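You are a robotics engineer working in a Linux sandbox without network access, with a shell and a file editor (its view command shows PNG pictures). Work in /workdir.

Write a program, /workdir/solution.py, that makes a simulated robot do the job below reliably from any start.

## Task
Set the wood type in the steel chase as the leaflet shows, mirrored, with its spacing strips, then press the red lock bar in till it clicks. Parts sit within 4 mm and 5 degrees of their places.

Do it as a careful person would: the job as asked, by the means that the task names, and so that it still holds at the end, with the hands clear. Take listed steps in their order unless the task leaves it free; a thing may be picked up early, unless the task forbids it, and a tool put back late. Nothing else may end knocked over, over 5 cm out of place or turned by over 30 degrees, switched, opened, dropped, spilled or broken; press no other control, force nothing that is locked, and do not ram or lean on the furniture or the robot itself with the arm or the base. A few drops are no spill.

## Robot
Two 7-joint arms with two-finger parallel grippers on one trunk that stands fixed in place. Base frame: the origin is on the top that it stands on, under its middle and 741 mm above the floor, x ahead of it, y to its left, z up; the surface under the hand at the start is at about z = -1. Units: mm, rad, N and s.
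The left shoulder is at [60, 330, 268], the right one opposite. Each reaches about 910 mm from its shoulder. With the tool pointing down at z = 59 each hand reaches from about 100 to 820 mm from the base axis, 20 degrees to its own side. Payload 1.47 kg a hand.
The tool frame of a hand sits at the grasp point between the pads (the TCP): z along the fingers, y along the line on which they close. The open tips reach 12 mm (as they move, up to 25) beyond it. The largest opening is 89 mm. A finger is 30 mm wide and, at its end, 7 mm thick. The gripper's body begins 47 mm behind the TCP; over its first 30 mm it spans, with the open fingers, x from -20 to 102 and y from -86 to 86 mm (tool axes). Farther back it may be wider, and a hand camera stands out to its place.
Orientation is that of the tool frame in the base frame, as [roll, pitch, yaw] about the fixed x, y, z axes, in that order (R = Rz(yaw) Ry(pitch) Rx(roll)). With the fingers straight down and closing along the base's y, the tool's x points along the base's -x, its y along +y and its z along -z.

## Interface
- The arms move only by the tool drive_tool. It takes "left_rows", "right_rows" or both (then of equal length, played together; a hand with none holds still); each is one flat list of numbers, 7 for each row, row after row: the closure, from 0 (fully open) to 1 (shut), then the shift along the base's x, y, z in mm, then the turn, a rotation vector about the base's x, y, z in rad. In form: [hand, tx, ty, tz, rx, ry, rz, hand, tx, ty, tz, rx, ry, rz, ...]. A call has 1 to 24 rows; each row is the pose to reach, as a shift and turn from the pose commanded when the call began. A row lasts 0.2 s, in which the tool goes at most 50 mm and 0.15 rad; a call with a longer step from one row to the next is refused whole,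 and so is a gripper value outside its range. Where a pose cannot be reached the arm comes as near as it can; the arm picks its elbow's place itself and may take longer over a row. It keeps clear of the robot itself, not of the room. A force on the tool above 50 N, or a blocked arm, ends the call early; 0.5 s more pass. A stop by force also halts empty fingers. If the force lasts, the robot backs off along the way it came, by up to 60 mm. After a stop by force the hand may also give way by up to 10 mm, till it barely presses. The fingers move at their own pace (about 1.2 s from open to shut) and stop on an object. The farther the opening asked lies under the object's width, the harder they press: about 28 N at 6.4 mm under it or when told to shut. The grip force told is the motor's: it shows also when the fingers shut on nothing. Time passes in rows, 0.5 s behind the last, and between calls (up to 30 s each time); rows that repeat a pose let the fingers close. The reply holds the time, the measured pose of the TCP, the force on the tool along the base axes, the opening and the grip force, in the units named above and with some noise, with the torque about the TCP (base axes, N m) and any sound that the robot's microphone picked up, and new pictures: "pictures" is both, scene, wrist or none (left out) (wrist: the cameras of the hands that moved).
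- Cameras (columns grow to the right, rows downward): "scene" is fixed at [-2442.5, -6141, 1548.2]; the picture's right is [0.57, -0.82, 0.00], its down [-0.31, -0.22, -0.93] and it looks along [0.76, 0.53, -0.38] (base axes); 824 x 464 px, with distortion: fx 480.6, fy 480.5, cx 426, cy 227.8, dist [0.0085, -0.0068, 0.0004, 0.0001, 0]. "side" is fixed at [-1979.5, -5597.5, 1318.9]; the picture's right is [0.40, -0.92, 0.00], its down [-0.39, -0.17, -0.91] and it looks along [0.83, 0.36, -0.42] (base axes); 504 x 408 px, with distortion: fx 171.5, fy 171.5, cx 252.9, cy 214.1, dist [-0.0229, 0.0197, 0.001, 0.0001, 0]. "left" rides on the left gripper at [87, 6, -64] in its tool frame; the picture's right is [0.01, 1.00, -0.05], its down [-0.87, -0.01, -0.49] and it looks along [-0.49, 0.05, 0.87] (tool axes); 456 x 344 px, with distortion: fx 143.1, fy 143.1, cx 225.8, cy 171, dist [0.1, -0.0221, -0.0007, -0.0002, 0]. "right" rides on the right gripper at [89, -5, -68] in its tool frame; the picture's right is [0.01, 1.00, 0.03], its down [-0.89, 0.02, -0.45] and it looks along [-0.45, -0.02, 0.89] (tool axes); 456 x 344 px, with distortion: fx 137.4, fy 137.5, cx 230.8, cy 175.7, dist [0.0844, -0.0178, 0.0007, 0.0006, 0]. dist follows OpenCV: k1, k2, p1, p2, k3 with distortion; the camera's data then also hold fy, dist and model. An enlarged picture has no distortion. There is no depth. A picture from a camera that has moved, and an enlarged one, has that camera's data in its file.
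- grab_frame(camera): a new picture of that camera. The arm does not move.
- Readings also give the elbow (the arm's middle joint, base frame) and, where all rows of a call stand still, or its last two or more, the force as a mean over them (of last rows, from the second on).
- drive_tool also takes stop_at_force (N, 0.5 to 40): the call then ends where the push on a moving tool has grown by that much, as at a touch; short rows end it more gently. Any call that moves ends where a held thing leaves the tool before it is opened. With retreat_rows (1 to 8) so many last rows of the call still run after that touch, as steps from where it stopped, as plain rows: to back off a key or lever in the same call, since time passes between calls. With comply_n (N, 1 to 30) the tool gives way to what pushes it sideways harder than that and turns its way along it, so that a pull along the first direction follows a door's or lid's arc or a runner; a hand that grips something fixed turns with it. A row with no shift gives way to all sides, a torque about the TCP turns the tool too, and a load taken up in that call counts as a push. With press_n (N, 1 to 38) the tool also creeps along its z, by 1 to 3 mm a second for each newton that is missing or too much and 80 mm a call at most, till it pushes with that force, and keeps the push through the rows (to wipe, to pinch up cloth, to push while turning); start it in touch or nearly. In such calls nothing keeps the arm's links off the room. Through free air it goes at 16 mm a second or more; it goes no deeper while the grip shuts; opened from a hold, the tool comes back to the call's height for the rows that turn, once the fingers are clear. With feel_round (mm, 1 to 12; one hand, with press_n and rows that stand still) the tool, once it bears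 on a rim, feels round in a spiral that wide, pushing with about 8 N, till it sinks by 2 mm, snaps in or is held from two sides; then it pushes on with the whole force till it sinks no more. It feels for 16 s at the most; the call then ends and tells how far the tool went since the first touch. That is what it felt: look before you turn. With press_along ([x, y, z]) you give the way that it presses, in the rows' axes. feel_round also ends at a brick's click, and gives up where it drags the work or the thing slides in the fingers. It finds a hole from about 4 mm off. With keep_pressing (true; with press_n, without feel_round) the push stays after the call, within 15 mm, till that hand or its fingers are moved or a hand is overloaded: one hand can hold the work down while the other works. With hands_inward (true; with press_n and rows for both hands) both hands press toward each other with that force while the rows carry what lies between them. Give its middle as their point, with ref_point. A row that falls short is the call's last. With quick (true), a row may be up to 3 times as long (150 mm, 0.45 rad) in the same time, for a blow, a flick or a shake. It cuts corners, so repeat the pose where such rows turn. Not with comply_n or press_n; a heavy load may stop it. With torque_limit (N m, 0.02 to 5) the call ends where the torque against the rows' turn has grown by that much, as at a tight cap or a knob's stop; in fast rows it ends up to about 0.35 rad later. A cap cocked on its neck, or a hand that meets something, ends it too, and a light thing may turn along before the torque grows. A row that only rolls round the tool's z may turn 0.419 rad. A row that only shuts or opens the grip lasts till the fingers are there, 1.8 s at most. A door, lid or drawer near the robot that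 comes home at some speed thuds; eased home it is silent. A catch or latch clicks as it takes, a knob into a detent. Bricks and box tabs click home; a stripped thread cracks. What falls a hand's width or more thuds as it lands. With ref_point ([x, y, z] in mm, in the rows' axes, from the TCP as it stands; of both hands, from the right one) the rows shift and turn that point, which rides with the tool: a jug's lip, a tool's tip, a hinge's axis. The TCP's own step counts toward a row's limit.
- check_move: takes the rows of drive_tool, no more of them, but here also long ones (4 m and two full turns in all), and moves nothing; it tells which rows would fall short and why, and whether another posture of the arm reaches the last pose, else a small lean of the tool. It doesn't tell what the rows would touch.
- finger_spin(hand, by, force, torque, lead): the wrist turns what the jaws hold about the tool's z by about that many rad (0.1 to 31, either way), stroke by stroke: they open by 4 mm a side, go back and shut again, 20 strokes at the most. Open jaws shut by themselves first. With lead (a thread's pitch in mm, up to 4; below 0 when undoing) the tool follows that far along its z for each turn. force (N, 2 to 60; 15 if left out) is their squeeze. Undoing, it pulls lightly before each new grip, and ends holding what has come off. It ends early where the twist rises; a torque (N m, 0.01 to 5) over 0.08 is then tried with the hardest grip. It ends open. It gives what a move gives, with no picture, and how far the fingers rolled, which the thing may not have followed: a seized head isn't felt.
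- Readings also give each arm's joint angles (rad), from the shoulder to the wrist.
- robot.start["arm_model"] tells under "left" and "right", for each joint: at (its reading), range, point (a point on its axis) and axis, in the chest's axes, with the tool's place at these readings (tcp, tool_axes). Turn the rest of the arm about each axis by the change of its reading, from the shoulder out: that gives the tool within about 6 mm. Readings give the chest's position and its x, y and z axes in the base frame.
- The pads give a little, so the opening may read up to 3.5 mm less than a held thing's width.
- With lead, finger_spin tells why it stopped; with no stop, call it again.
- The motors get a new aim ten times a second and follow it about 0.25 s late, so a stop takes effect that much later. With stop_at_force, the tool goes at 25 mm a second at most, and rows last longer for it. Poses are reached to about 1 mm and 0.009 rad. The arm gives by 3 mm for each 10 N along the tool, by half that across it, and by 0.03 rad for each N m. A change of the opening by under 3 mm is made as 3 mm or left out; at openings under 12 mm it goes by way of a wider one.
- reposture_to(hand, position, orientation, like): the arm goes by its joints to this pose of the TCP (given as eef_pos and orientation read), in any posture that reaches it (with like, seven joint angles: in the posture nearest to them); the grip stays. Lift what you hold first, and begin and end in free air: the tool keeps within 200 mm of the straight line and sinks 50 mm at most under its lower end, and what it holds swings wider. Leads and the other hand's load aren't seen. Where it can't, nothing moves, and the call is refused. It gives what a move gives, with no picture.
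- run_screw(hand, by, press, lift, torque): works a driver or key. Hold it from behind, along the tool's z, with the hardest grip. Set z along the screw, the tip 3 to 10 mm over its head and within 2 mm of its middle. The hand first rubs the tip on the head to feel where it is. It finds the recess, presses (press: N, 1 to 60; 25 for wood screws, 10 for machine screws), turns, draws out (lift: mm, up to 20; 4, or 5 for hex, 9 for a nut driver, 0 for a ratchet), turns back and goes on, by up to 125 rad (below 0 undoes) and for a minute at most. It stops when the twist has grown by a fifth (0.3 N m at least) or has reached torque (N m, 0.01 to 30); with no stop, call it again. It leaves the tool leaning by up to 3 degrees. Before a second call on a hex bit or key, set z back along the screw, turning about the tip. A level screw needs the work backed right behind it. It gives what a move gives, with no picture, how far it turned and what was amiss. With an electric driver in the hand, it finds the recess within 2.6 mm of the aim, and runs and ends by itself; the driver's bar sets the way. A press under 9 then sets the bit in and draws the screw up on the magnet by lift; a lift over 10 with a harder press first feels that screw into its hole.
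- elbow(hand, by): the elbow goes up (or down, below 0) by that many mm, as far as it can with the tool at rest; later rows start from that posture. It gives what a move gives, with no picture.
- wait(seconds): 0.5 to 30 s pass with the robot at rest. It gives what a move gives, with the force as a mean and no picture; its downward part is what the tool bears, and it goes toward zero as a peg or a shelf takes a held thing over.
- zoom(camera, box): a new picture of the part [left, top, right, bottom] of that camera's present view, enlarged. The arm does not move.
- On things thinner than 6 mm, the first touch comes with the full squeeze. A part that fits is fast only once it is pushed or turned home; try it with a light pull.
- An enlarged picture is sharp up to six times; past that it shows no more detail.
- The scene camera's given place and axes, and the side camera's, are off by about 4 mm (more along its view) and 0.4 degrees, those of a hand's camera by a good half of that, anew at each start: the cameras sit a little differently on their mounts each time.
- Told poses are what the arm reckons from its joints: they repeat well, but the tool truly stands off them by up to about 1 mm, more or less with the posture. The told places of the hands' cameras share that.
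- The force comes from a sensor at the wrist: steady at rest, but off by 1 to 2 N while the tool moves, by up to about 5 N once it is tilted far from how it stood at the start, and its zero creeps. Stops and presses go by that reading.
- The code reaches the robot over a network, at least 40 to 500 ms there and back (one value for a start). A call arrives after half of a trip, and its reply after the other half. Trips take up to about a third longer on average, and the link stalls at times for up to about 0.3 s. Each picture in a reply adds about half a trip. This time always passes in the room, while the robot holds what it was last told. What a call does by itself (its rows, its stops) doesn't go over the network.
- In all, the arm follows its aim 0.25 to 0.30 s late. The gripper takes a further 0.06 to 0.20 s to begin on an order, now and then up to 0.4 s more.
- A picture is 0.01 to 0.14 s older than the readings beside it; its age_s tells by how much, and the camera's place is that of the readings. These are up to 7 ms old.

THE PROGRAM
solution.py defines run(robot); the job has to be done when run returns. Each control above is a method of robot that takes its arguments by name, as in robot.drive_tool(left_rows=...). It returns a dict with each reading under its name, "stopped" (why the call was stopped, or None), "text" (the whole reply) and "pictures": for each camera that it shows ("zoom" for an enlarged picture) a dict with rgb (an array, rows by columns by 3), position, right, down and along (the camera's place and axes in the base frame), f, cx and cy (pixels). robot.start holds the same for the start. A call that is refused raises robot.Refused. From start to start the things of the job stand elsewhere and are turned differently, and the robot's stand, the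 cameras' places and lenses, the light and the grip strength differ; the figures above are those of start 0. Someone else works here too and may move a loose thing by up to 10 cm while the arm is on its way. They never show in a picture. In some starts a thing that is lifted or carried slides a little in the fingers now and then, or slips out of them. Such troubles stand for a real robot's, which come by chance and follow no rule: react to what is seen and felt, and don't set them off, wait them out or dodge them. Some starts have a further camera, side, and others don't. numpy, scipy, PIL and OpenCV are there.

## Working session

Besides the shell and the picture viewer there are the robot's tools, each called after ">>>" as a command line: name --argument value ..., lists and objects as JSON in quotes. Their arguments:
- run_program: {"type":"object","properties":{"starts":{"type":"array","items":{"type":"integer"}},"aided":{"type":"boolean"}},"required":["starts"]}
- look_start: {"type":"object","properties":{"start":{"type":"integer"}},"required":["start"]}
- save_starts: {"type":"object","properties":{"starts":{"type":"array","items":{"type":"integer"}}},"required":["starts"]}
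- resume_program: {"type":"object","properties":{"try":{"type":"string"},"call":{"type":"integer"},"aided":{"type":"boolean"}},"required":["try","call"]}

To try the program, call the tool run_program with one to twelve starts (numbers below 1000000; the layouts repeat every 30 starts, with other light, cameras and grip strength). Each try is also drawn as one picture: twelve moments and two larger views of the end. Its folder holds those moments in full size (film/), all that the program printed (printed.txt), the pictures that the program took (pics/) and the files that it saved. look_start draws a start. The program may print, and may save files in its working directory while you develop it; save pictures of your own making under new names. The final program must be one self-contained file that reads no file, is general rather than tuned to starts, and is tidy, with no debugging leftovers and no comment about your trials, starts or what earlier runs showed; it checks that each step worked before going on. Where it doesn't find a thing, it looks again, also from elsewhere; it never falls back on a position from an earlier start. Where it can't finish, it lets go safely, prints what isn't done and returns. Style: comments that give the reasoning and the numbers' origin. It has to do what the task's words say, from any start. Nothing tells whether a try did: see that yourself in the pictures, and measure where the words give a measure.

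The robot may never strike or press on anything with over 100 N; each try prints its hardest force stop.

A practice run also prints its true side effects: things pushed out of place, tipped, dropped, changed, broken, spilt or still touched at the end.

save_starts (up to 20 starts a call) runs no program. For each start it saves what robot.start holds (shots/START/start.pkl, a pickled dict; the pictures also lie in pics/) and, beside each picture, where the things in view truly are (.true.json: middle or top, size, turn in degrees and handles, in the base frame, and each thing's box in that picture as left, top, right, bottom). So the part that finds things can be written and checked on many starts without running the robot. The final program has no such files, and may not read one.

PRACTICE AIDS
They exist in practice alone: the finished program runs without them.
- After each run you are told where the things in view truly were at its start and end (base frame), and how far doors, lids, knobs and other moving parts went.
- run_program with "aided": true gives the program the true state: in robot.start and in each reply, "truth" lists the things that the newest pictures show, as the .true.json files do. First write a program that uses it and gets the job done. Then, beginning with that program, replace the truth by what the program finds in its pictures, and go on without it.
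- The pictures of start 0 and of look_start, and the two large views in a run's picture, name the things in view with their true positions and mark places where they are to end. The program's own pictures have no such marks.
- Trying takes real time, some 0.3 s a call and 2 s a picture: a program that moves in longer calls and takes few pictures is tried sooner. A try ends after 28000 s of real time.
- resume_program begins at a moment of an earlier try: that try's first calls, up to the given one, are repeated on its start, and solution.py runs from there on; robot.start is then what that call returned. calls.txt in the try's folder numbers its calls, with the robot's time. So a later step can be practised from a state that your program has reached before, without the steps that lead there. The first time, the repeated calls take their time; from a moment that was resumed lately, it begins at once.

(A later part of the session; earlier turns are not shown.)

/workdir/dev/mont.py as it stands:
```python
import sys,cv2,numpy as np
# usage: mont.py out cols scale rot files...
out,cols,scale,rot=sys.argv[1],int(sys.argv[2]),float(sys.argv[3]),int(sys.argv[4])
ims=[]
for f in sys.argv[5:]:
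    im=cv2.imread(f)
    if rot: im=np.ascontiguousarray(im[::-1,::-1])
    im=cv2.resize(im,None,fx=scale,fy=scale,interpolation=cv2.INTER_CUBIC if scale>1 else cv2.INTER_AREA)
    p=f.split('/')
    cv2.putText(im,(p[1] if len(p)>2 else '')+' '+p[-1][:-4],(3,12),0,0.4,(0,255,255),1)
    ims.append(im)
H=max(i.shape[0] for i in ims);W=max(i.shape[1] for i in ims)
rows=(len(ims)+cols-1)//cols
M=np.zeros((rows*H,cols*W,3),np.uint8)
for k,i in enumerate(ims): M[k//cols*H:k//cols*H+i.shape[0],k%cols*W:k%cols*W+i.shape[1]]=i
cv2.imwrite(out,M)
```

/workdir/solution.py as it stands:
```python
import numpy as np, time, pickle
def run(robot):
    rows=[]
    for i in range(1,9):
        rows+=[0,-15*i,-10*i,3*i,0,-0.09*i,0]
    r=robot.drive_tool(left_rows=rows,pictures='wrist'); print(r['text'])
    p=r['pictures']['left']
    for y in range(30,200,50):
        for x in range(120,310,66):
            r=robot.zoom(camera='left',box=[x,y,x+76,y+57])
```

View /workdir/view/a.png

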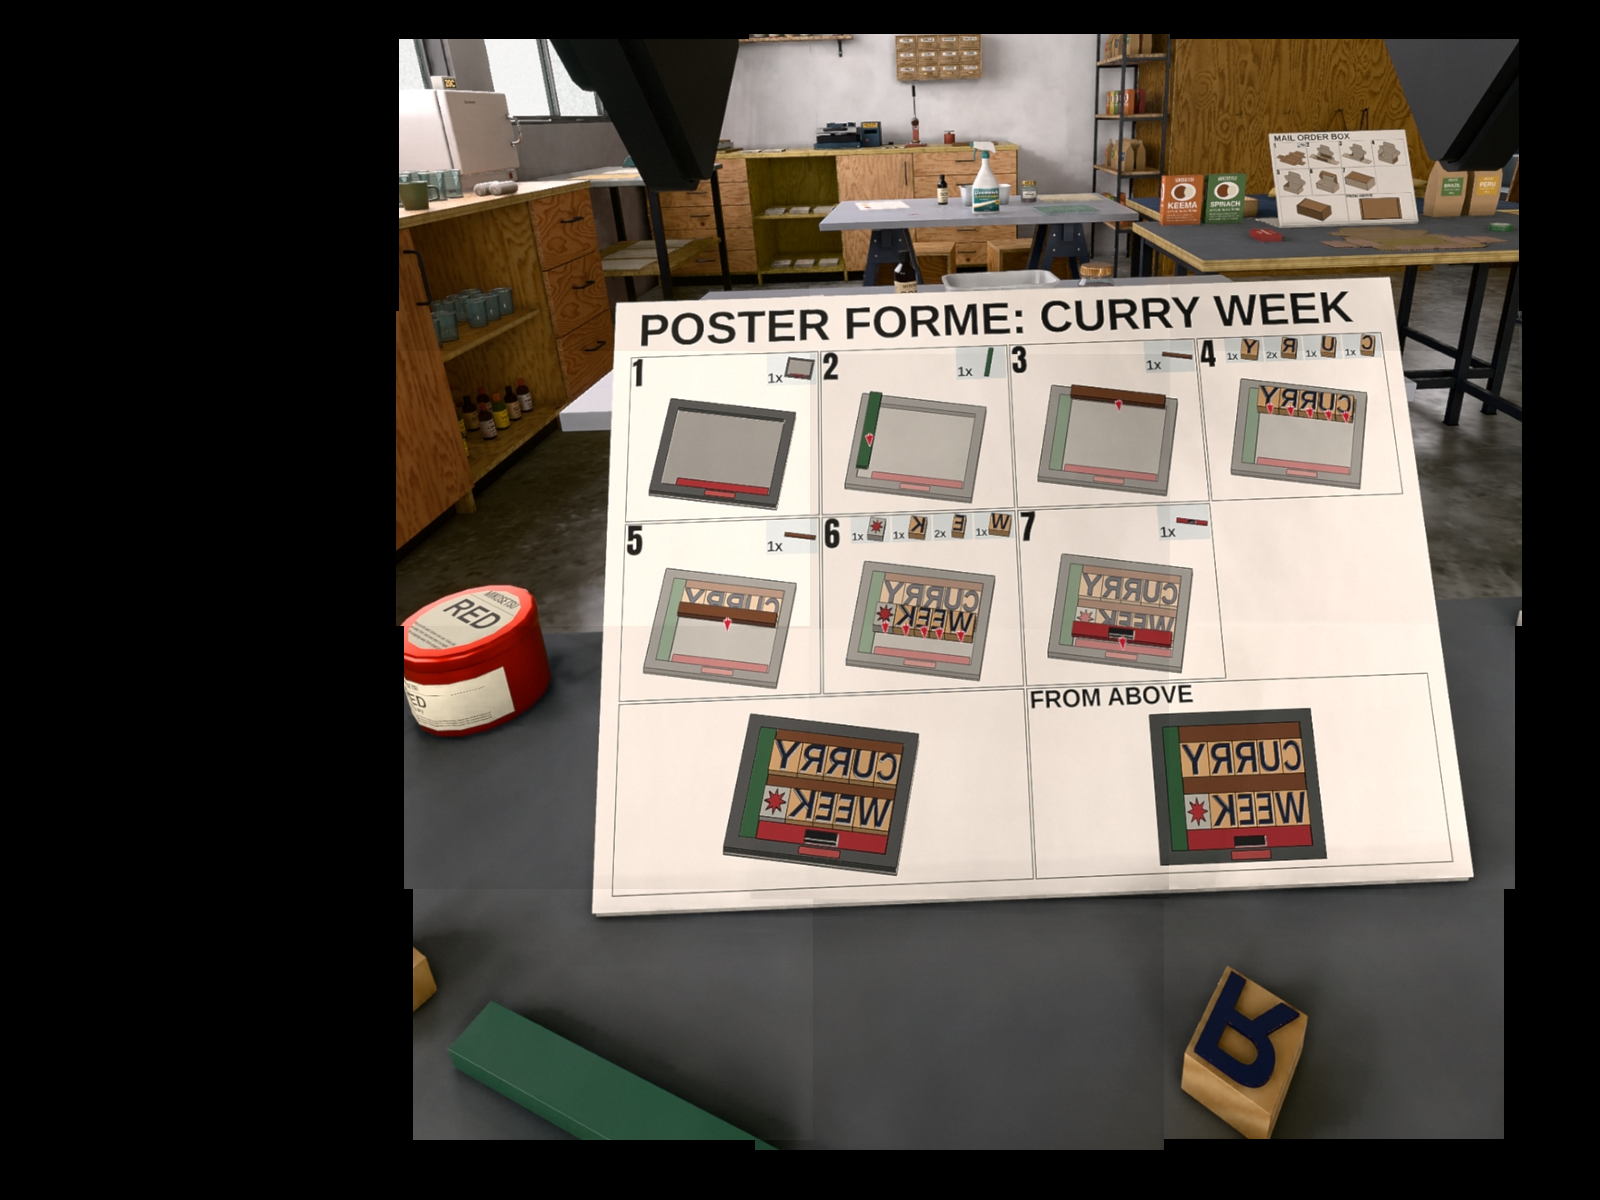

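```bash
cd /workdir && cat > dev/plot.py <<'E'
import json,pickle,os,cv2,numpy as np,glob
S=sorted(int(x) for x in os.listdir('shots') if os.path.exists(f'shots/{x}/start.pkl'))
tiles=[]
sc=0.19
def P(x,y): return (int((800-y)*sc),int((850-x)*sc))
for s in S:
    d=pickle.load(open(f'shots/{s}/start.pkl','rb'))
    im=np.full((int(1050*sc),int(1600*sc),3),255,np.uint8)
    am=d['arm_model']
    print(s,am['left']['point'][0],am['right']['point'][0],d['chest position'],d['pictures']['side']['position'],d['pictures']['side']['f'])
    for h in am: cv2.circle(im,P(*am[h]['point'][0][:2]),int(65*sc),(0,0,0),1)
    cv2.circle(im,P(0,0),2,(0,0,0),1)
    for t in json.load(open(f'shots/{s}/pics/000_left.true.json'))['things']:
        a=np.radians(t['yaw']);R=np.array([[np.cos(a),-np.sin(a)],[np.sin(a),np.cos(a)]])
        c=np.array([[1,1],[1,-1],[-1,-1],[-1,1]])*np.array(t['size'][:2])/2@R.T+t['centre'][:2]
        n=t['name'];col=(0,0,255) if 'lock' in n else (0,150,0) if 'green' in n else (0,80,150) if 'brown' in n else (255,0,255) if n[-2:] in(' a',' t') else (200,0,0) if 'letter' in n or 'star' in n else (80,80,80)
        cv2.polylines(im,[np.array([P(*p) for p in c])],True,col,1)
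    cv2.putText(im,str(s),(3,14),0,0.5,(0,0,0));cv2.rectangle(im,(0,0),(im.shape[1]-1,im.shape[0]-1),(0,0,0))
    tiles.append(im)
cv2.imwrite('view/a.png',np.vstack([np.hstack(tiles[i:i+5]) for i in range(0,30,5)]))
E
python3 dev/plot.py
```

```text
0 [60.0, 330.0, 0.0] [60.0, -330.0, 0.0] [-0.0, 0.0, 268.1] [-1979.5 -5597.5  1318.9] 171.5
1 [60.0, 330.0, 0.0] [60.0, -330.0, 0.0] [-0.1, 0.0, 268.0] [-4582.2 -6503.1  1133.5] 468.5
2 [60.0, 330.0, 0.0] [60.0, -330.0, 0.0] [-0.1, -0.1, 267.9] [-1341.9 -5852.3  1234.6] 181.6
3 [60.0, 330.0, 0.0] [60.0, -330.0, 0.0] [0.2, -0.2, 267.9] [  426.  -6662.6  1250.2] 375.0
5 [60.0, 330.0, 0.0] [60.0, -330.0, 0.0] [0.1, 0.1, 267.9] [-2020.7   717.2   764.1] 526.2
6 [60.0, 330.0, 0.0] [60.0, -330.0, 0.0] [-0.0, -0.0, 268.0] [  202.  -6524.2  1442.5] 400.2
7 [60.0, 330.0, 0.0] [60.0, -330.0, 0.0] [0.0, -0.0, 267.8] [  983.9 -7335.8  1198.5] 472.7
8 [60.0, 330.0, 0.0] [60.0, -330.0, 0.0] [0.2, -0.1, 268.0] [-1564.   1576.8  1433.5] 526.2
9 [60.0, 330.0, 0.0] [60.0, -330.0, 0.0] [-0.0, -0.2, 267.9] [-2246.5  1151.4  1218. ] 526.2
10 [60.0, 330.0, 0.0] [60.0, -330.0, 0.0] [0.1, -0.0, 268.1] [-2446.6  1694.8  1070.9] 553.0
11 [60.0, 330.0, 0.0] [60.0, -330.0, 0.0] [0.3, -0.0, 268.1] [ -251.5 -6743.6   829.9] 532.2
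12 [60.0, 330.0, 0.0] [60.0, -330.0, 0.0] [0.0, -0.1, 268.0] [-1983.4 -5526.5   930.2] 196.5
13 [60.0, 330.0, 0.0] [60.0, -330.0, 0.0] [0.1, 0.2, 268.0] [-1785.8   309.9  1171.9] 542.1
14 [60.0, 330.0, 0.0] [60.0, -330.0, 0.0] [0.0, 0.1, 268.0] [-1992.   1259.4  1083.3] 531.4
15 [60.0, 330.0, 0.0] [60.0, -330.0, 0.0] [0.1, 0.0, 268.1] [-676.   -73.2 1396.5] 542.1
16 [60.0, 330.0, 0.0] [60.0, -330.0, 0.0] [-0.1, -0.1, 268.1] [-2383.9   157.7  1281.6] 531.4
17 [60.0, 330.0, 0.0] [60.0, -330.0, 0.0] [-0.1, -0.0, 268.0] [-4263.4 -6495.3  1146.3] 453.8
18 [60.0, 330.0, 0.0] [60.0, -330.0, 0.0] [-0.2, 0.1, 268.0] [-2400.1   -24.   1442.7] 536.7
19 [60.0, 330.0, 0.0] [60.0, -330.0, 0.0] [-0.2, 0.1, 268.1] [2266.8 -466.3 1525.9] 211.4
20 [60.0, 330.0, 0.0] [60.0, -330.0, 0.0] [-0.0, 0.0, 267.8] [ 2158.7 -6622.4  1046.1] 531.4
21 [60.0, 330.0, 0.0] [60.0, -330.0, 0.0] [0.1, -0.1, 267.9] [-2318.5    36.1  1383.3] 542.1
22 [60.0, 330.0, 0.0] [60.0, -330.0, 0.0] [0.1, 0.0, 268.0] [-2399.    326.3  1343.4] 542.1
23 [60.0, 330.0, 0.0] [60.0, -330.0, 0.0] [-0.1, 0.0, 267.9] [ 1254.3 -7223.8  1346.7] 480.4
24 [60.0, 330.0, 0.0] [60.0, -330.0, 0.0] [0.1, -0.1, 268.2] [-2412.3 -7631.1  1118. ] 461.8
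25 [60.0, 330.0, 0.0] [60.0, -330.0, 0.0] [-0.1, 0.1, 268.0] [-3042.7 -5332.9   947.4] 179.2
26 [60.0, 330.0, 0.0] [60.0, -330.0, 0.0] [0.2, 0.1, 268.1] [-1971.6 -6603.8   796.2] 291.6
27 [60.0, 330.0, 0.0] [60.0, -330.0, 0.0] [0.1, -0.2, 268.0] [-2726.2 -7353.4  1223. ] 490.1
28 [60.0, 330.0, 0.0] [60.0, -330.0, 0.0] [0.0, -0.0, 267.9] [-2852.9  1524.9  1057.4] 547.5
29 [60.0, 330.0, 0.0] [60.0, -330.0, 0.0] [0.1, 0.1, 267.9] [-2206.6 -5565.9  1042.5] 216.2
34 [60.0, 330.0, 0.0] [60.0, -330.0, 0.0] [0.1, 0.1, 267.9] [-1911.  -5613.1  1018.1] 168.2
```

View /workdir/view/a.png

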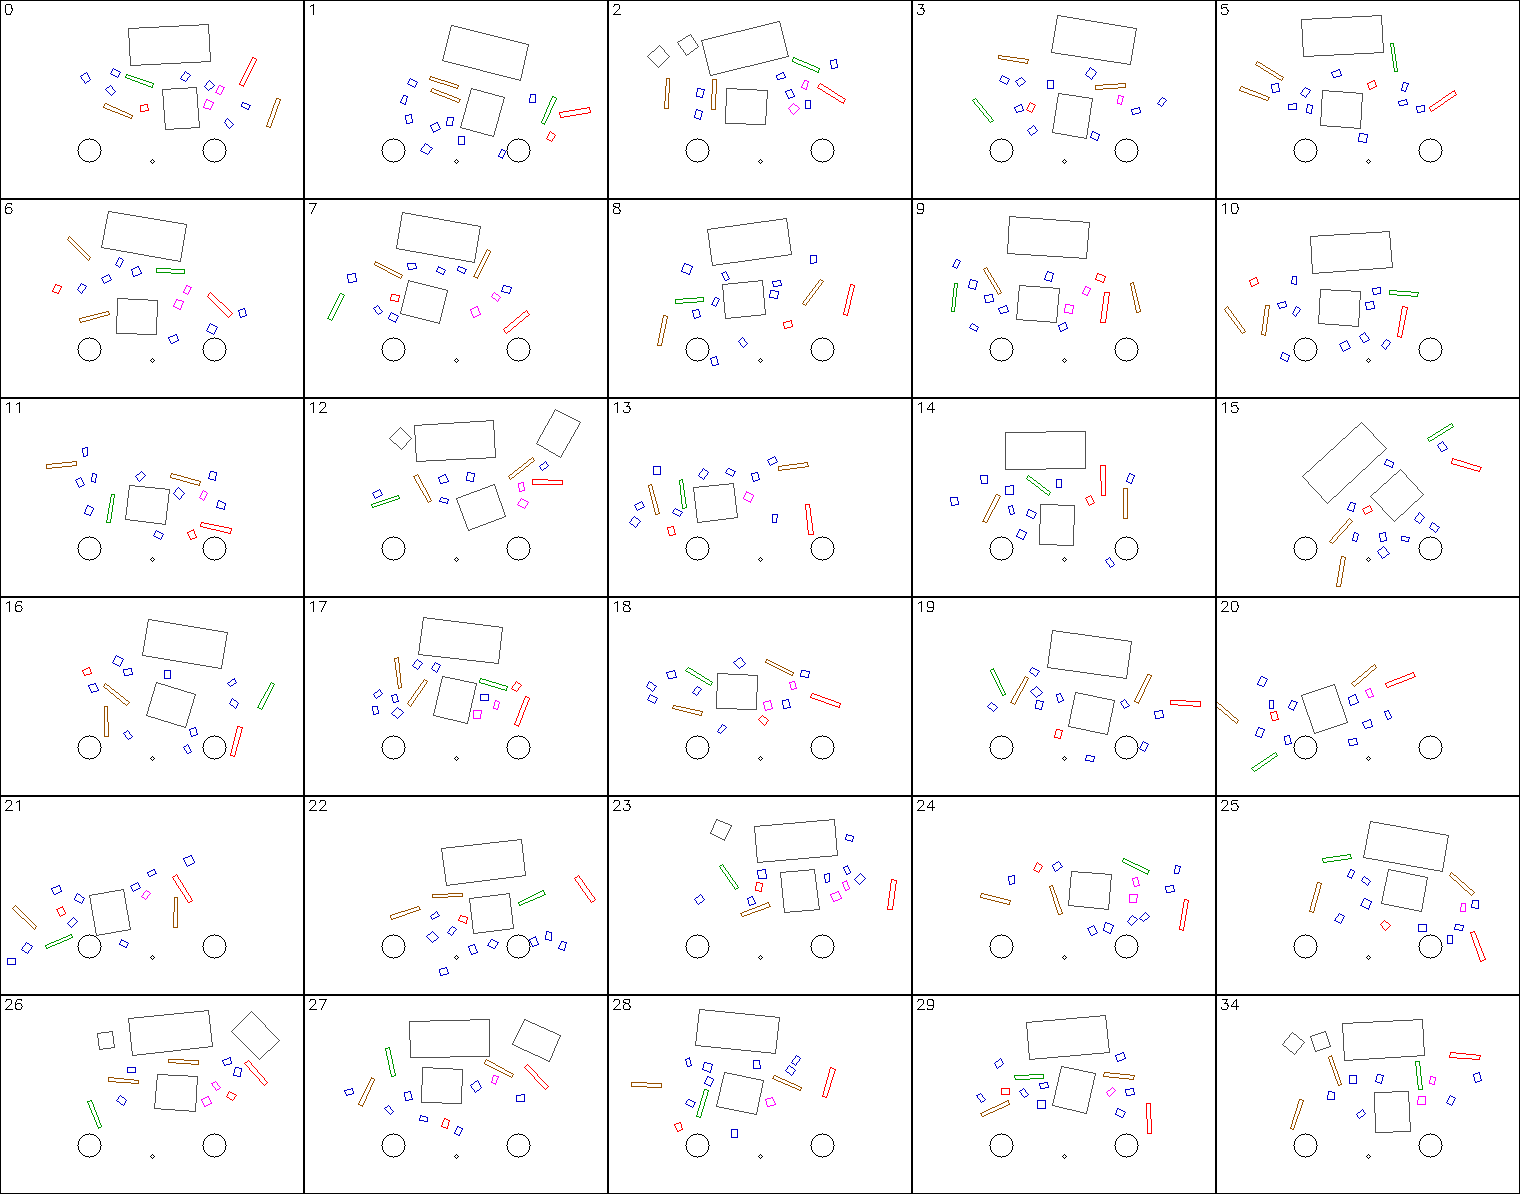

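```bash
cd /workdir && cat > dev/lib0.py <<'E'
import numpy as np, time, pickle, cv2
from scipy.spatial.transform import Rotation as Rot
def down(yaw):
    return Rot.from_euler('z',yaw).as_matrix()@np.diag([-1.,1,-1])
class B:
    def __init__(s,robot):
        s.r=robot; s.last=robot.start; s.cl={'left':0,'right':0}; s.truth={}
        s.cmd={h:s.pose(h) for h in s.cl}
        s.cam={h:robot.start['pictures'][h] for h in s.cl}
        s.mount={}
        for h in s.cl:
            p,R=s.pose(h);c=s.cam[h]
            s.mount[h]=(R.T@(c['position']-p),R.T@np.array([c['right'],c['down'],c['along']]).T)
    def pose(s,h):
        return np.array(s.last[h+'_eef_pos'],float),Rot.from_euler('xyz',s.last[h+'_orientation']).as_matrix()
    def rows(s,h,p,R,cl,step=40,hold=0,n=None):
        p0,R0=s.cmd[h]
        d=np.array(p,float)-p0; w=Rot.from_matrix(R@R0.T).as_rotvec()
        n=n or int(max(1,np.ceil(np.linalg.norm(d)/step),np.ceil(np.linalg.norm(w)/0.14)))
        rows=[]
        for i in list(range(1,n+1))+[n]*hold: rows+=[cl,*(d*i/n),*(w*i/n)]
        return [float(x) for x in rows]
    def go(s,h,p=None,R=None,cl=None,step=40,hold=1,**k):
        p=s.cmd[h][0] if p is None else np.array(p,float); R=s.cmd[h][1] if R is None else R
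        if cl is not None: s.cl[h]=cl
        r=s.r.drive_tool(**{h+'_rows':s.rows(h,p,R,s.cl[h],step,hold)},**k); s.last=r
        s.cmd[h]=(p,R) if not r['stopped'] else s.pose(h)
        q,Q=s.pose(h)
        print('go',h,np.round(p,1),'->',q,np.round(Rot.from_matrix(Q@R.T).as_rotvec(),3),r[h+'_ft_force'],r[h+'_finger_gap'],r[h+'_finger_force'],r[h+'_joint angles'],r['stopped'],r['t'])
        return r
    def check(s,h,p,R):
        r=s.r.check_move(**{h+'_rows':s.rows(h,p,R,s.cl[h],n=1)}); print('check',h,p,r['text']); return r
    def zoom(s,h,pt,times):
        p,R=s.pose(h);t,M=s.mount[h];c=s.cam[h]
        x=(R@M).T@(np.array(pt)-p-R@t);x=x[:2]/x[2];r2=x@x;x=x*(1+c['dist'][0]*r2+c['dist'][1]*r2*r2)
        u,v=x[0]*c['f']+c['cx'],x[1]*c['f']+c['cy'];w,hh=228/times,172/times
        u=np.clip(u,w,456-w);v=np.clip(v,hh,344-hh)
        return s.r.zoom(camera=h,box=[float(u-w),float(v-hh),float(u+w),float(v+hh)])
E
cat dev/lib0.py - > solution.py <<'E'
def run(robot):
    b=B(robot)
    T={t['name']:t for t in robot.start['truth']}
    print(T['steel chase'])
    c=np.array(T['steel chase']['centre']);yaw=np.radians(T['steel chase']['yaw']);z0=T['steel chase']['foot_top_z'][0]
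    b.go('right',[350,-450,250])
    L='left'
    for a in (0,-1.2,-2.4,-1.2,0,1.2):
        R=down(a)
        b.go(L,np.array([c[0],c[1],150])-R@[0,0,0],R)
        b.zoom(L,c,2)
    R=down(yaw-np.pi); C=Rot.from_euler('z',yaw).as_matrix()
    def W(x,y,z): return np.array([c[0],c[1],z0])+C@[x,y,z]
    for x,y in ((-91,-76),(91,-76),(91,76),(-91,76)):
        b.go(L,W(x*.5,y*.5,90),R); b.zoom(L,W(x,y,8),4)
    b.go(L,W(0,0,60),R,cl=1,hold=8)
    for x,y in ((0,0),(0,-83),(0,-115),(50,40),(0,83)):
        b.go(L,W(x,y,50),R)
        r=b.go(L,W(x,y,18),R,step=1.5,stop_at_force=3,hold=0)
        r2=robot.wait(seconds=0.5);print(r2[L+'_eef_pos'],r2[L+'_ft_force'])
        b.go(L,W(x,y,50),R)
    print(r['text'])
    b.go(L,W(0,0,50),R)
    for a,(x,y) in ((0,(0,80)),(0,(0,-80)),(-np.pi/2,(95,0)),(-np.pi/2,(-95,0))):
        R=down(yaw-np.pi+a)
        b.go(L,W(0,0,34),R)
        b.go(L,W(x*.7,y*.7,34),R)
        r=b.go(L,W(x*.95,y*.95,34),R,step=1.2,stop_at_force=2,hold=0)
        r2=robot.wait(seconds=0.5);print('wall',C.T@(r2[L+'_eef_pos']-W(0,0,0)),r2[L+'_ft_force'])
        b.go(L,W(0,0,34),R)
    b.go(L,W(0,0,200),down(0),cl=0)
    for p in ([60,170,20],[60,200,20],[60,230,20],[200,330,20],[170,330,20],[60,-200,20],[60,-230,20],[160,-330,20],[100,0,20],[60,0,20],[0,100,20],[0,150,20],[-100,150,20],[0,-130,20],[60,460,20]):
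        r=b.check(L,p,down(0))
    print(r)
E
```

```text
(no output)
```

>>> run_program --starts '[3]' --aided true

```text
start 3: the program crashed; ended at 81 s after 46 calls; force stops 1, the hardest at 50 N; side effects: type chase is still touched; picture: runs/006_start3/film.png
truly, at the start (base frame, mm): steel chase middle [241.0, -45.0, -1.0], turned 171.0 degrees; green spacing strip middle [269.0, 427.0, -3.0], turned 130.0 degrees; brown spacing strip middle [538.0, 267.0, -3.0], turned -99.0 degrees; brown spacing strip middle [393.0, -245.0, -3.0], turned -86.0 degrees; wood letter c middle [430.0, 314.0, 2.0], turned -31.0 degrees; wood letter u middle [134.0, -164.0, 2.0], turned 157.0 degrees; wood letter r middle [278.0, 237.0, 2.0], turned 20.0 degrees; wood letter r middle [419.0, 229.0, 2.0], turned 37.0 degrees; wood letter y middle [404.0, 71.0, 2.0], turned -91.0 degrees; wood letter w middle [463.0, -142.0, 2.0], turned -36.0 degrees; wood letter e middle [312.0, -516.0, 2.0], turned 50.0 degrees; wood letter e middle [266.0, -380.0, 2.0], turned 15.0 degrees; wood letter k middle [165.0, 165.0, 2.0], turned -140.0 degrees; star block middle [286.0, 172.0, 2.0], turned -120.0 degrees; leaflet middle [638.0, -159.0, 123.0], turned -99.0 degrees; wood letter t middle [324.0, -296.0, 2.0], turned -101.0 degrees
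truly, at the end (base frame, mm): steel chase middle [190.0, -18.0, -1.0], turned 171.0 degrees; green spacing strip middle [269.0, 427.0, -3.0], turned 130.0 degrees; brown spacing strip middle [538.0, 267.0, -3.0], turned -99.0 degrees; brown spacing strip middle [393.0, -245.0, -3.0], turned -86.0 degrees; wood letter c middle [430.0, 314.0, 2.0], turned -31.0 degrees; wood letter u middle [134.0, -164.0, 2.0], turned 157.0 degrees; wood letter r middle [278.0, 237.0, 2.0], turned 20.0 degrees; wood letter r middle [419.0, 229.0, 2.0], turned 37.0 degrees; wood letter y middle [404.0, 71.0, 2.0], turned -91.0 degrees; wood letter w middle [463.0, -142.0, 2.0], turned -36.0 degrees; wood letter e middle [312.0, -516.0, 2.0], turned 50.0 degrees; wood letter e middle [266.0, -380.0, 2.0], turned 15.0 degrees; wood letter k middle [165.0, 165.0, 2.0], turned -140.0 degrees; star block middle [286.0, 172.0, 2.0], turned -120.0 degrees; lock bar middle [80.0, -463.0, 1.0], turned 173.0 degrees; wood letter a middle [263.0, -238.0, 2.0], turned -73.0 degrees
.4, 31.3] [-0.1, 0.5, 0.3]
go left [ 228. -127.   41.] -> [203.8 -96.5  30.9] [-0.002  0.     0.001] [0.0, 0.5, 0.1] 0.0 22.8 [3.061, -1.452, -1.593, 2.201, -1.489, 1.482, -1.182] None 75.9
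t: 73.4
left_eef_pos: [202.8, -96.4, 31.3]
left_orientation: [-3.14, 0.0, 2.986]
left_ft_force: [0.0, 0.6, 0.7]
left_torque: [-0.06, -0.01, 0.0]
left_finger_gap: 0.0
left_finger_force: 22.6
left_joint angles: [3.061, -1.497, -1.574, 2.203, -1.515, 1.524, -1.176]
left_elbow: [356.0, 301.0, 289.0]
right_eef_pos: [350.0, -449.2, 249.4]
right_orientation: [-3.142, 0.0, 3.14]
right_ft_force: [0.1, 0.1, -0.2]
right_torque: [-0.01, 0.02, -0.01]
right_finger_gap: 88.8
right_finger_force: 0.0
right_joint angles: [0.728, -0.923, -0.831, 2.44, -0.634, 1.457, -2.913]
right_elbow: [-73.2, -500.0, 472.8]
left joints allow a turn about the tool's z of: [1.745, -4.189]
chest position: [0.2, -0.2, 267.9]
chest axes: [[1.0, 0.0, 0.0], [0.0, 1.0, 0.0], [0.0, 0.0, 1.0]]
head pan, tilt: [-0.091, 1.058]
stopped in row 9 (left hand): the force on the tool changed by as much as was asked; the commanded pose now lies on the row's line, as far along as the tool got
go left [241. -45.  41.] -> [216.6 -14.7  31.6] [-0.004  0.001  0.001] [-0.1, 0.4, 0.1] 0.0 23.2 [2.759, -1.449, -1.569, 2.457, -1.492, 1.475, -1.225] None 77.7
go left [241. -45.  25.] -> [217.6 -15.1  19.1] [-0.002  0.     0.   ] [0.3, 3.2, 9.5] 0.0 22.5 [2.766, -1.45, -1.606, 2.452, -1.522, 1.454, -1.225] None 79.0
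go left [ 232.2 -100.3   25. ] -> [214.6 -41.2  19.2] [ 0.004  0.001 -0.002] [-0.5, 1.2, 1.4] 0.0 0.0 [2.868, -1.457, -1.609, 2.37, -1.517, 1.464, -1.21] stopped in row 3 (left hand): the force on the tool passed its limit at 50 N (the readings are from after the stop); the commanded pose is now the measured one 80.3
Traceback (most recent call last):
  File "solution.py", line 66, in run
    r=b.go(L,W(x*.95,y*.95,34),R,step=1.2,stop_at_force=2,hold=0)
  File "solution.py", line 26, in go
    r=s.r.drive_tool(**{h+'_rows':s.rows(h,p,R,s.cl[h],step,hold)},**k); s.last=r
Refused: rows must be a list of 7 to 168 entries
```

```bash
cd /workdir && grep -E "^go|^\[|^\{" runs/006_start3/printed.txt | cut -c1-260; ls runs/006_start3/pics/*.png | xargs -n1 basename | tr '\n' ' '; python3 dev/mont.py view/a.png 4 0.9 0 runs/006_start3/pics/*_zoom.png;  python3 dev/mont.py view/b.png 2 0.9 0 runs/006_start3/film/0{2,5,8}*.png runs/006_start3/film/11*
```

```text
{'name': 'steel chase', 'centre': [241.0, -45.0, -1.0], 'size': [212.0, 182.0, 16.0], 'yaw': 171.0, 'tilt': 0, 'foot_top_z': [-9.0, 7.0]}
go right [ 350. -450.  250.] -> [ 349.6 -450.   249.3] [ 0.001 -0.    -0.   ] [0.0, 0.5, 0.1] 88.8 0.0 [0.726, -0.923, -0.831, 2.44, -0.634, 1.457, -2.915] None 2.5
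go left [241. -45. 150.] -> [239.8 -45.3 149.9] [ 0.001 -0.    -0.002] [-0.2, 0.1, 0.0] 88.8 0.1 [1.534, -0.079, -0.407, 2.361, -0.042, 0.853, -1.988] None 5.5
go left [241. -45. 150.] -> [241.1 -44.6 150.1] [ 0.001 -0.001 -0.003] [0.0, 0.3, 0.1] 88.8 0.0 [2.32, -0.19, -1.178, 2.358, -0.234, 0.871, -3.044] None 9.2
go left [241. -45. 150.] -> [240.6 -44.2 148.3] [-0.    -0.     0.398] [0.0, 0.3, 0.1] 88.8 0.1 [3.06, -1.876, -1.068, 2.229, -1.518, 2.15, -3.06] None 12.2
go left [241. -45. 150.] -> [240.7 -43.4 148.9] [0.002 0.001 0.397] [0.0, 0.3, 0.1] 88.8 0.0 [2.913, -1.564, -1.222, 2.239, -1.34, 1.838, -1.901] None 15.6
go left [241. -45. 150.] -> [240.4 -43.9 149.2] [-0.001 -0.002  0.398] [0.1, 0.3, -0.1] 88.8 0.0 [2.873, -1.45, -1.262, 2.248, -1.283, 1.731, -0.723] None 19.1
go left [241. -45. 150.] -> [240.3 -43.9 149.2] [ 0.001 -0.006  0.398] [-0.1, 0.3, -0.1] 88.8 0.1 [2.838, -1.326, -1.3, 2.255, -1.215, 1.621, 0.447] None 22.5
go left [291.9 -14.6  81. ] -> [291.2 -13.1  79.7] [-0.004 -0.     0.398] [0.0, 0.3, 0.1] 88.8 0.1 [2.705, -1.541, -1.417, 2.316, -1.447, 1.662, -1.014] None 26.3
go left [202.   -0.4  81. ] -> [201.5   1.2  80.2] [-0.004  0.001  0.396] [0.1, 0.3, 0.1] 88.8 0.0 [2.731, -1.541, -1.391, 2.506, -1.408, 1.649, -0.794] None 28.7
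go left [190.1 -75.4  81. ] -> [189.3 -74.   79.8] [-0.002  0.004  0.398] [-0.1, 0.4, 0.1] 88.8 0.0 [3.009, -1.499, -1.435, 2.278, -1.428, 1.625, -0.745] None 30.7
go left [280.  -89.6  81. ] -> [279.5 -88.5  80.1] [-0.002  0.004  0.398] [-0.1, 0.3, 0.1] 88.8 0.1 [2.967, -1.504, -1.45, 2.101, -1.45, 1.637, -0.969] None 33.1
go left [241. -45.  51.] -> [239.7 -43.6  50.2] [-0.007  0.002  0.398] [-0.1, 0.4, 0.2] 0.0 22.9 [2.838, -1.543, -1.499, 2.328, -1.504, 1.597, -0.873] None 36.5
go left [241. -45.  41.] -> [239.8 -43.6  39.7] [-0.004  0.002  0.398] [-0.2, 0.3, 0.1] 0.0 22.9 [2.84, -1.546, -1.527, 2.33, -1.524, 1.581, -0.874] None 37.9
go left [241. -45.   9.] -> [241.  -44.1  19. ] [-0.004  0.002  0.398] [-0.2, 0.4, 0.4] 0.0 23.0 [2.84, -1.571, -1.578, 2.328, -1.576, 1.562, -0.876] stopped in row 17 (left hand): the force on the tool changed by as much as was asked; the commanded pose now l
[241.1, -44.1, 19.0] [0.0, 0.3, 0.3]
go left [241. -45.  41.] -> [240.3 -44.3  40.8] [ 0.004  0.001 -0.004] [-0.1, 0.4, 0.0] 0.0 22.8 [2.848, -1.553, -1.522, 2.321, -1.522, 1.597, -1.274] None 45.3
go left [254.  37.  41.] -> [253.2  37.4  41.3] [ 0.002 -0.    -0.004] [-0.3, 0.3, -0.1] 0.0 22.7 [2.531, -1.566, -1.508, 2.545, -1.515, 1.604, -1.367] None 47.0
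go left [254.  37.   9.] -> [254.   37.2  23. ] [ 0.004 -0.001 -0.004] [-0.3, 0.5, 0.5] 0.0 22.3 [2.531, -1.564, -1.566, 2.545, -1.56, 1.571, -1.367] stopped in row 15 (left hand): the force on the tool changed by as much as was asked; the commanded pose now l
[254.0, 37.3, 23.0] [0.0, 0.4, 0.3]
go left [254.  37.  41.] -> [253.6  37.5  41.4] [-0.002  0.     0.   ] [-0.1, 0.5, 0.1] 0.0 22.5 [2.525, -1.55, -1.51, 2.548, -1.51, 1.585, -1.365] None 53.7
go left [259.   68.6  41. ] -> [258.1  68.6  41.2] [-0.004  0.001  0.   ] [-0.1, 0.3, 0.0] 0.0 22.8 [2.391, -1.562, -1.504, 2.625, -1.51, 1.593, -1.422] None 55.0
go left [259.   68.6   9. ] -> [258.2  68.3  31.2] [-0.002  0.     0.   ] [-0.3, 0.3, 0.4] 0.0 23.0 [2.391, -1.56, -1.539, 2.625, -1.538, 1.574, -1.422] stopped in row 9 (left hand): the force on the tool changed by as much as was asked; the commanded pose now
[258.2, 68.4, 31.2] [-0.1, 0.4, 0.3]
go left [259.   68.6  41. ] -> [259.5  68.7  40.9] [-0.002  0.     0.001] [-0.1, 0.5, 0.0] 0.0 22.9 [2.389, -1.552, -1.506, 2.623, -1.506, 1.585, -1.426] None 60.4
go left [185.4 -76.7  41. ] -> [185.5 -76.   40.3] [-0.002  0.     0.001] [0.1, 0.5, 0.2] 0.0 22.2 [3.018, -1.52, -1.534, 2.292, -1.51, 1.564, -1.129] None 62.5
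go left [185.4 -76.7   9. ] -> [185.4 -76.1  19.1] [-0.002  0.     0.   ] [-0.2, 0.7, 0.7] 0.0 22.4 [3.019, -1.531, -1.592, 2.292, -1.555, 1.527, -1.129] stopped in row 17 (left hand): the force on the tool changed by as much as was asked; the commanded pose n
[185.5, -76.2, 19.1] [-0.2, 0.4, 0.4]
go left [185.4 -76.7  41. ] -> [185.3 -77.   41.2] [-0.002  0.     0.   ] [-0.1, 0.5, 0.0] 0.0 22.1 [3.019, -1.504, -1.539, 2.288, -1.501, 1.548, -1.131] None 69.6
go left [ 228. -127.   41.] -> [202.5 -96.2  40.8] [-0.     0.002  0.001] [-0.1, 0.3, 0.1] 0.0 22.8 [3.061, -1.422, -1.58, 2.203, -1.456, 1.477, -1.182] None 70.8
go left [ 228. -127.    9.] -> [202.8 -96.4  31.3] [-0.002  0.     0.001] [0.0, 0.6, 0.7] 0.0 22.6 [3.061, -1.497, -1.574, 2.203, -1.515, 1.524, -1.176] stopped in row 9 (left hand): the force on the tool changed by as much as was asked; the commanded pose now
[202.8, -96.4, 31.3] [-0.1, 0.5, 0.3]
go left [ 228. -127.   41.] -> [203.8 -96.5  30.9] [-0.002  0.     0.001] [0.0, 0.5, 0.1] 0.0 22.8 [3.061, -1.452, -1.593, 2.201, -1.489, 1.482, -1.182] None 75.9
go left [241. -45.  41.] -> [216.6 -14.7  31.6] [-0.004  0.001  0.001] [-0.1, 0.4, 0.1] 0.0 23.2 [2.759, -1.449, -1.569, 2.457, -1.492, 1.475, -1.225] None 77.7
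go left [241. -45.  25.] -> [217.6 -15.1  19.1] [-0.002  0.     0.   ] [0.3, 3.2, 9.5] 0.0 22.5 [2.766, -1.45, -1.606, 2.452, -1.522, 1.454, -1.225] None 79.0
go left [ 232.2 -100.3   25. ] -> [214.6 -41.2  19.2] [ 0.004  0.001 -0.002] [-0.5, 1.2, 1.4] 0.0 0.0 [2.868, -1.457, -1.609, 2.37, -1.517, 1.464, -1.21] stopped in row 3 (left hand): the force on the tool passed its limit at 50 N (the readings are from after 
000_left.png 000_right.png 000_scene.png 000_side.png 004_zoom.png 006_zoom.png 009_zoom.png 011_zoom.png 014_zoom.png 016_zoom.png 019_zoom.png 021_zoom.png 023_zoom.png 026_zoom.png 
```

View /workdir/view/a.png

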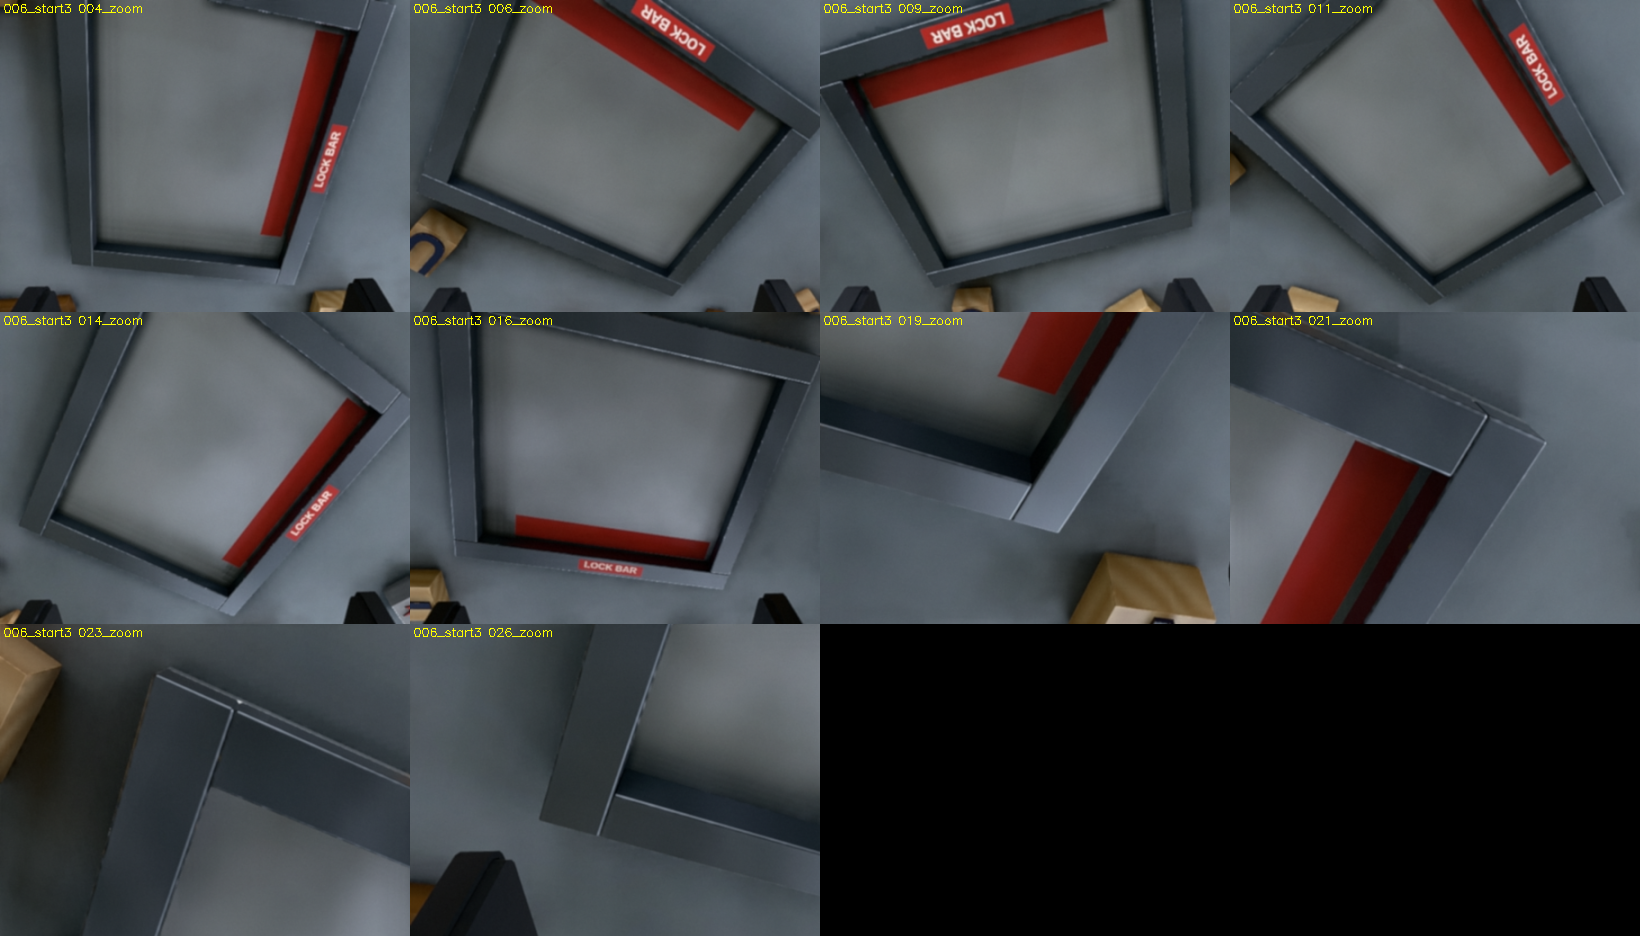

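View /workdir/view/b.png

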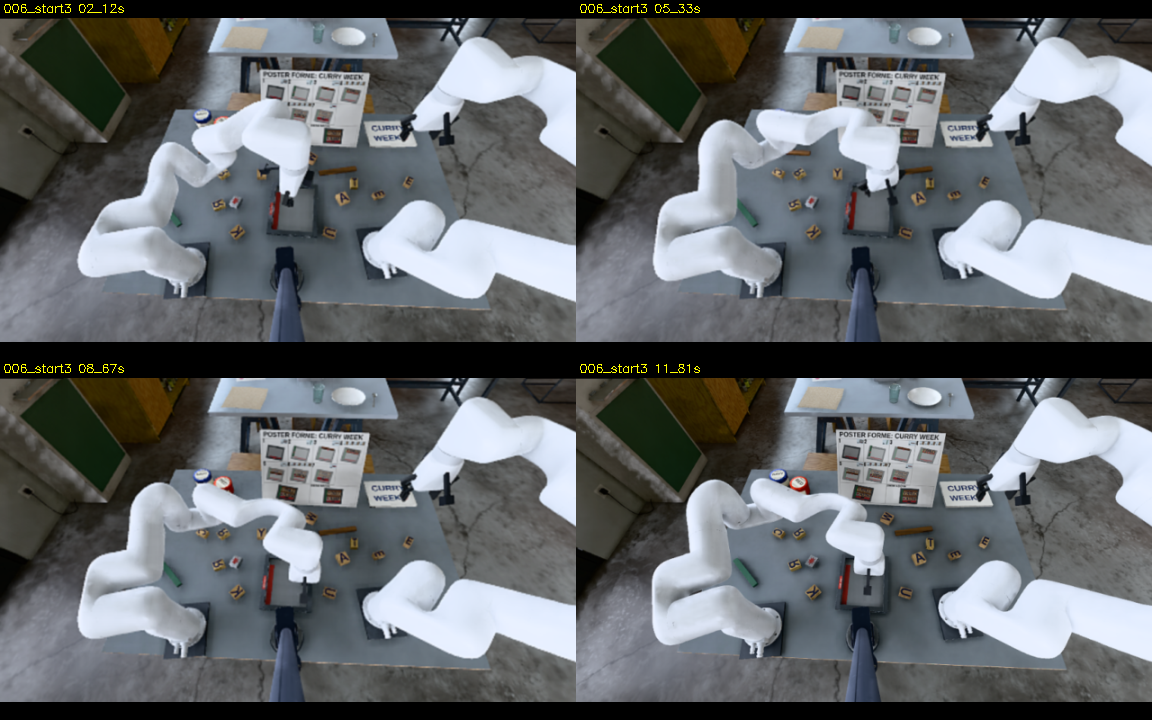

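```bash
cd /workdir && cat > dev/m1.py <<'E'
import sys,cv2,numpy as np,json,glob
def load(f):
    c=json.load(open(f[:-4]+'.json'));c['rgb']=cv2.imread(f);return c
def proj(c,P):
    x=(P-c['position'])@np.array([c['right'],c['down'],c['along']]).T
    return x[...,:2]/x[...,2:]*c['f']+[c['cx'],c['cy']]
a=np.radians(171);C=np.array([[np.cos(a),-np.sin(a),0],[np.sin(a),np.cos(a),0],[0,0,1]])
ims=[]
for n,z in (('009',16),('016',16),('009',8),('016',8)):
    c=load(f'runs/006_start3/pics/{n}_zoom.png');print({k:v for k,v in c.items() if k!='rgb'})
    s=3
    X,Y=np.meshgrid(np.arange(-120,120,1/s),np.arange(100,-100,-1/s))
    P=np.stack([X,Y,0*X+z],-1)@C.T+[241,-45,-9]
    uv=proj(c,P).astype(np.float32)
    im=cv2.remap(c['rgb'],uv,None,cv2.INTER_CUBIC);im=np.clip(im*1.6,0,255).astype(np.uint8)
    for x in range(-120,120,10):
        for y in range(-100,100,10): cv2.circle(im,((x+120)*s,(100-y)*s),1,(0,255,255) if x%50==0 or y%50==0 else (0,160,0),-1)
    ims.append(im)
cv2.imwrite('view/a.png',np.vstack([np.hstack(ims[:2]),np.hstack(ims[2:])]))
E
python3 dev/m1.py
```

```text
{'position': [281.1, 37.1, 215.4], 'right': [0.9157, -0.3981, 0.055], 'down': [-0.3718, -0.787, 0.4924], 'along': [-0.1527, -0.4713, -0.8686], 'f': 373.6, 'cx': 252.4, 'cy': 215.4, 'age_s': 0.041}
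{'position': [239.1, -134.9, 215.6], 'right': [-0.9978, -0.0439, 0.0496], 'down': [-0.0135, 0.8683, 0.4958], 'along': [-0.0649, 0.4941, -0.867], 'f': 373.6, 'cx': 253.1, 'cy': 218.9, 'age_s': 0.04}
{'position': [281.1, 37.1, 215.4], 'right': [0.9157, -0.3981, 0.055], 'down': [-0.3718, -0.787, 0.4924], 'along': [-0.1527, -0.4713, -0.8686], 'f': 373.6, 'cx': 252.4, 'cy': 215.4, 'age_s': 0.041}
{'position': [239.1, -134.9, 215.6], 'right': [-0.9978, -0.0439, 0.0496], 'down': [-0.0135, 0.8683, 0.4958], 'along': [-0.0649, 0.4941, -0.867], 'f': 373.6, 'cx': 253.1, 'cy': 218.9, 'age_s': 0.04}
```

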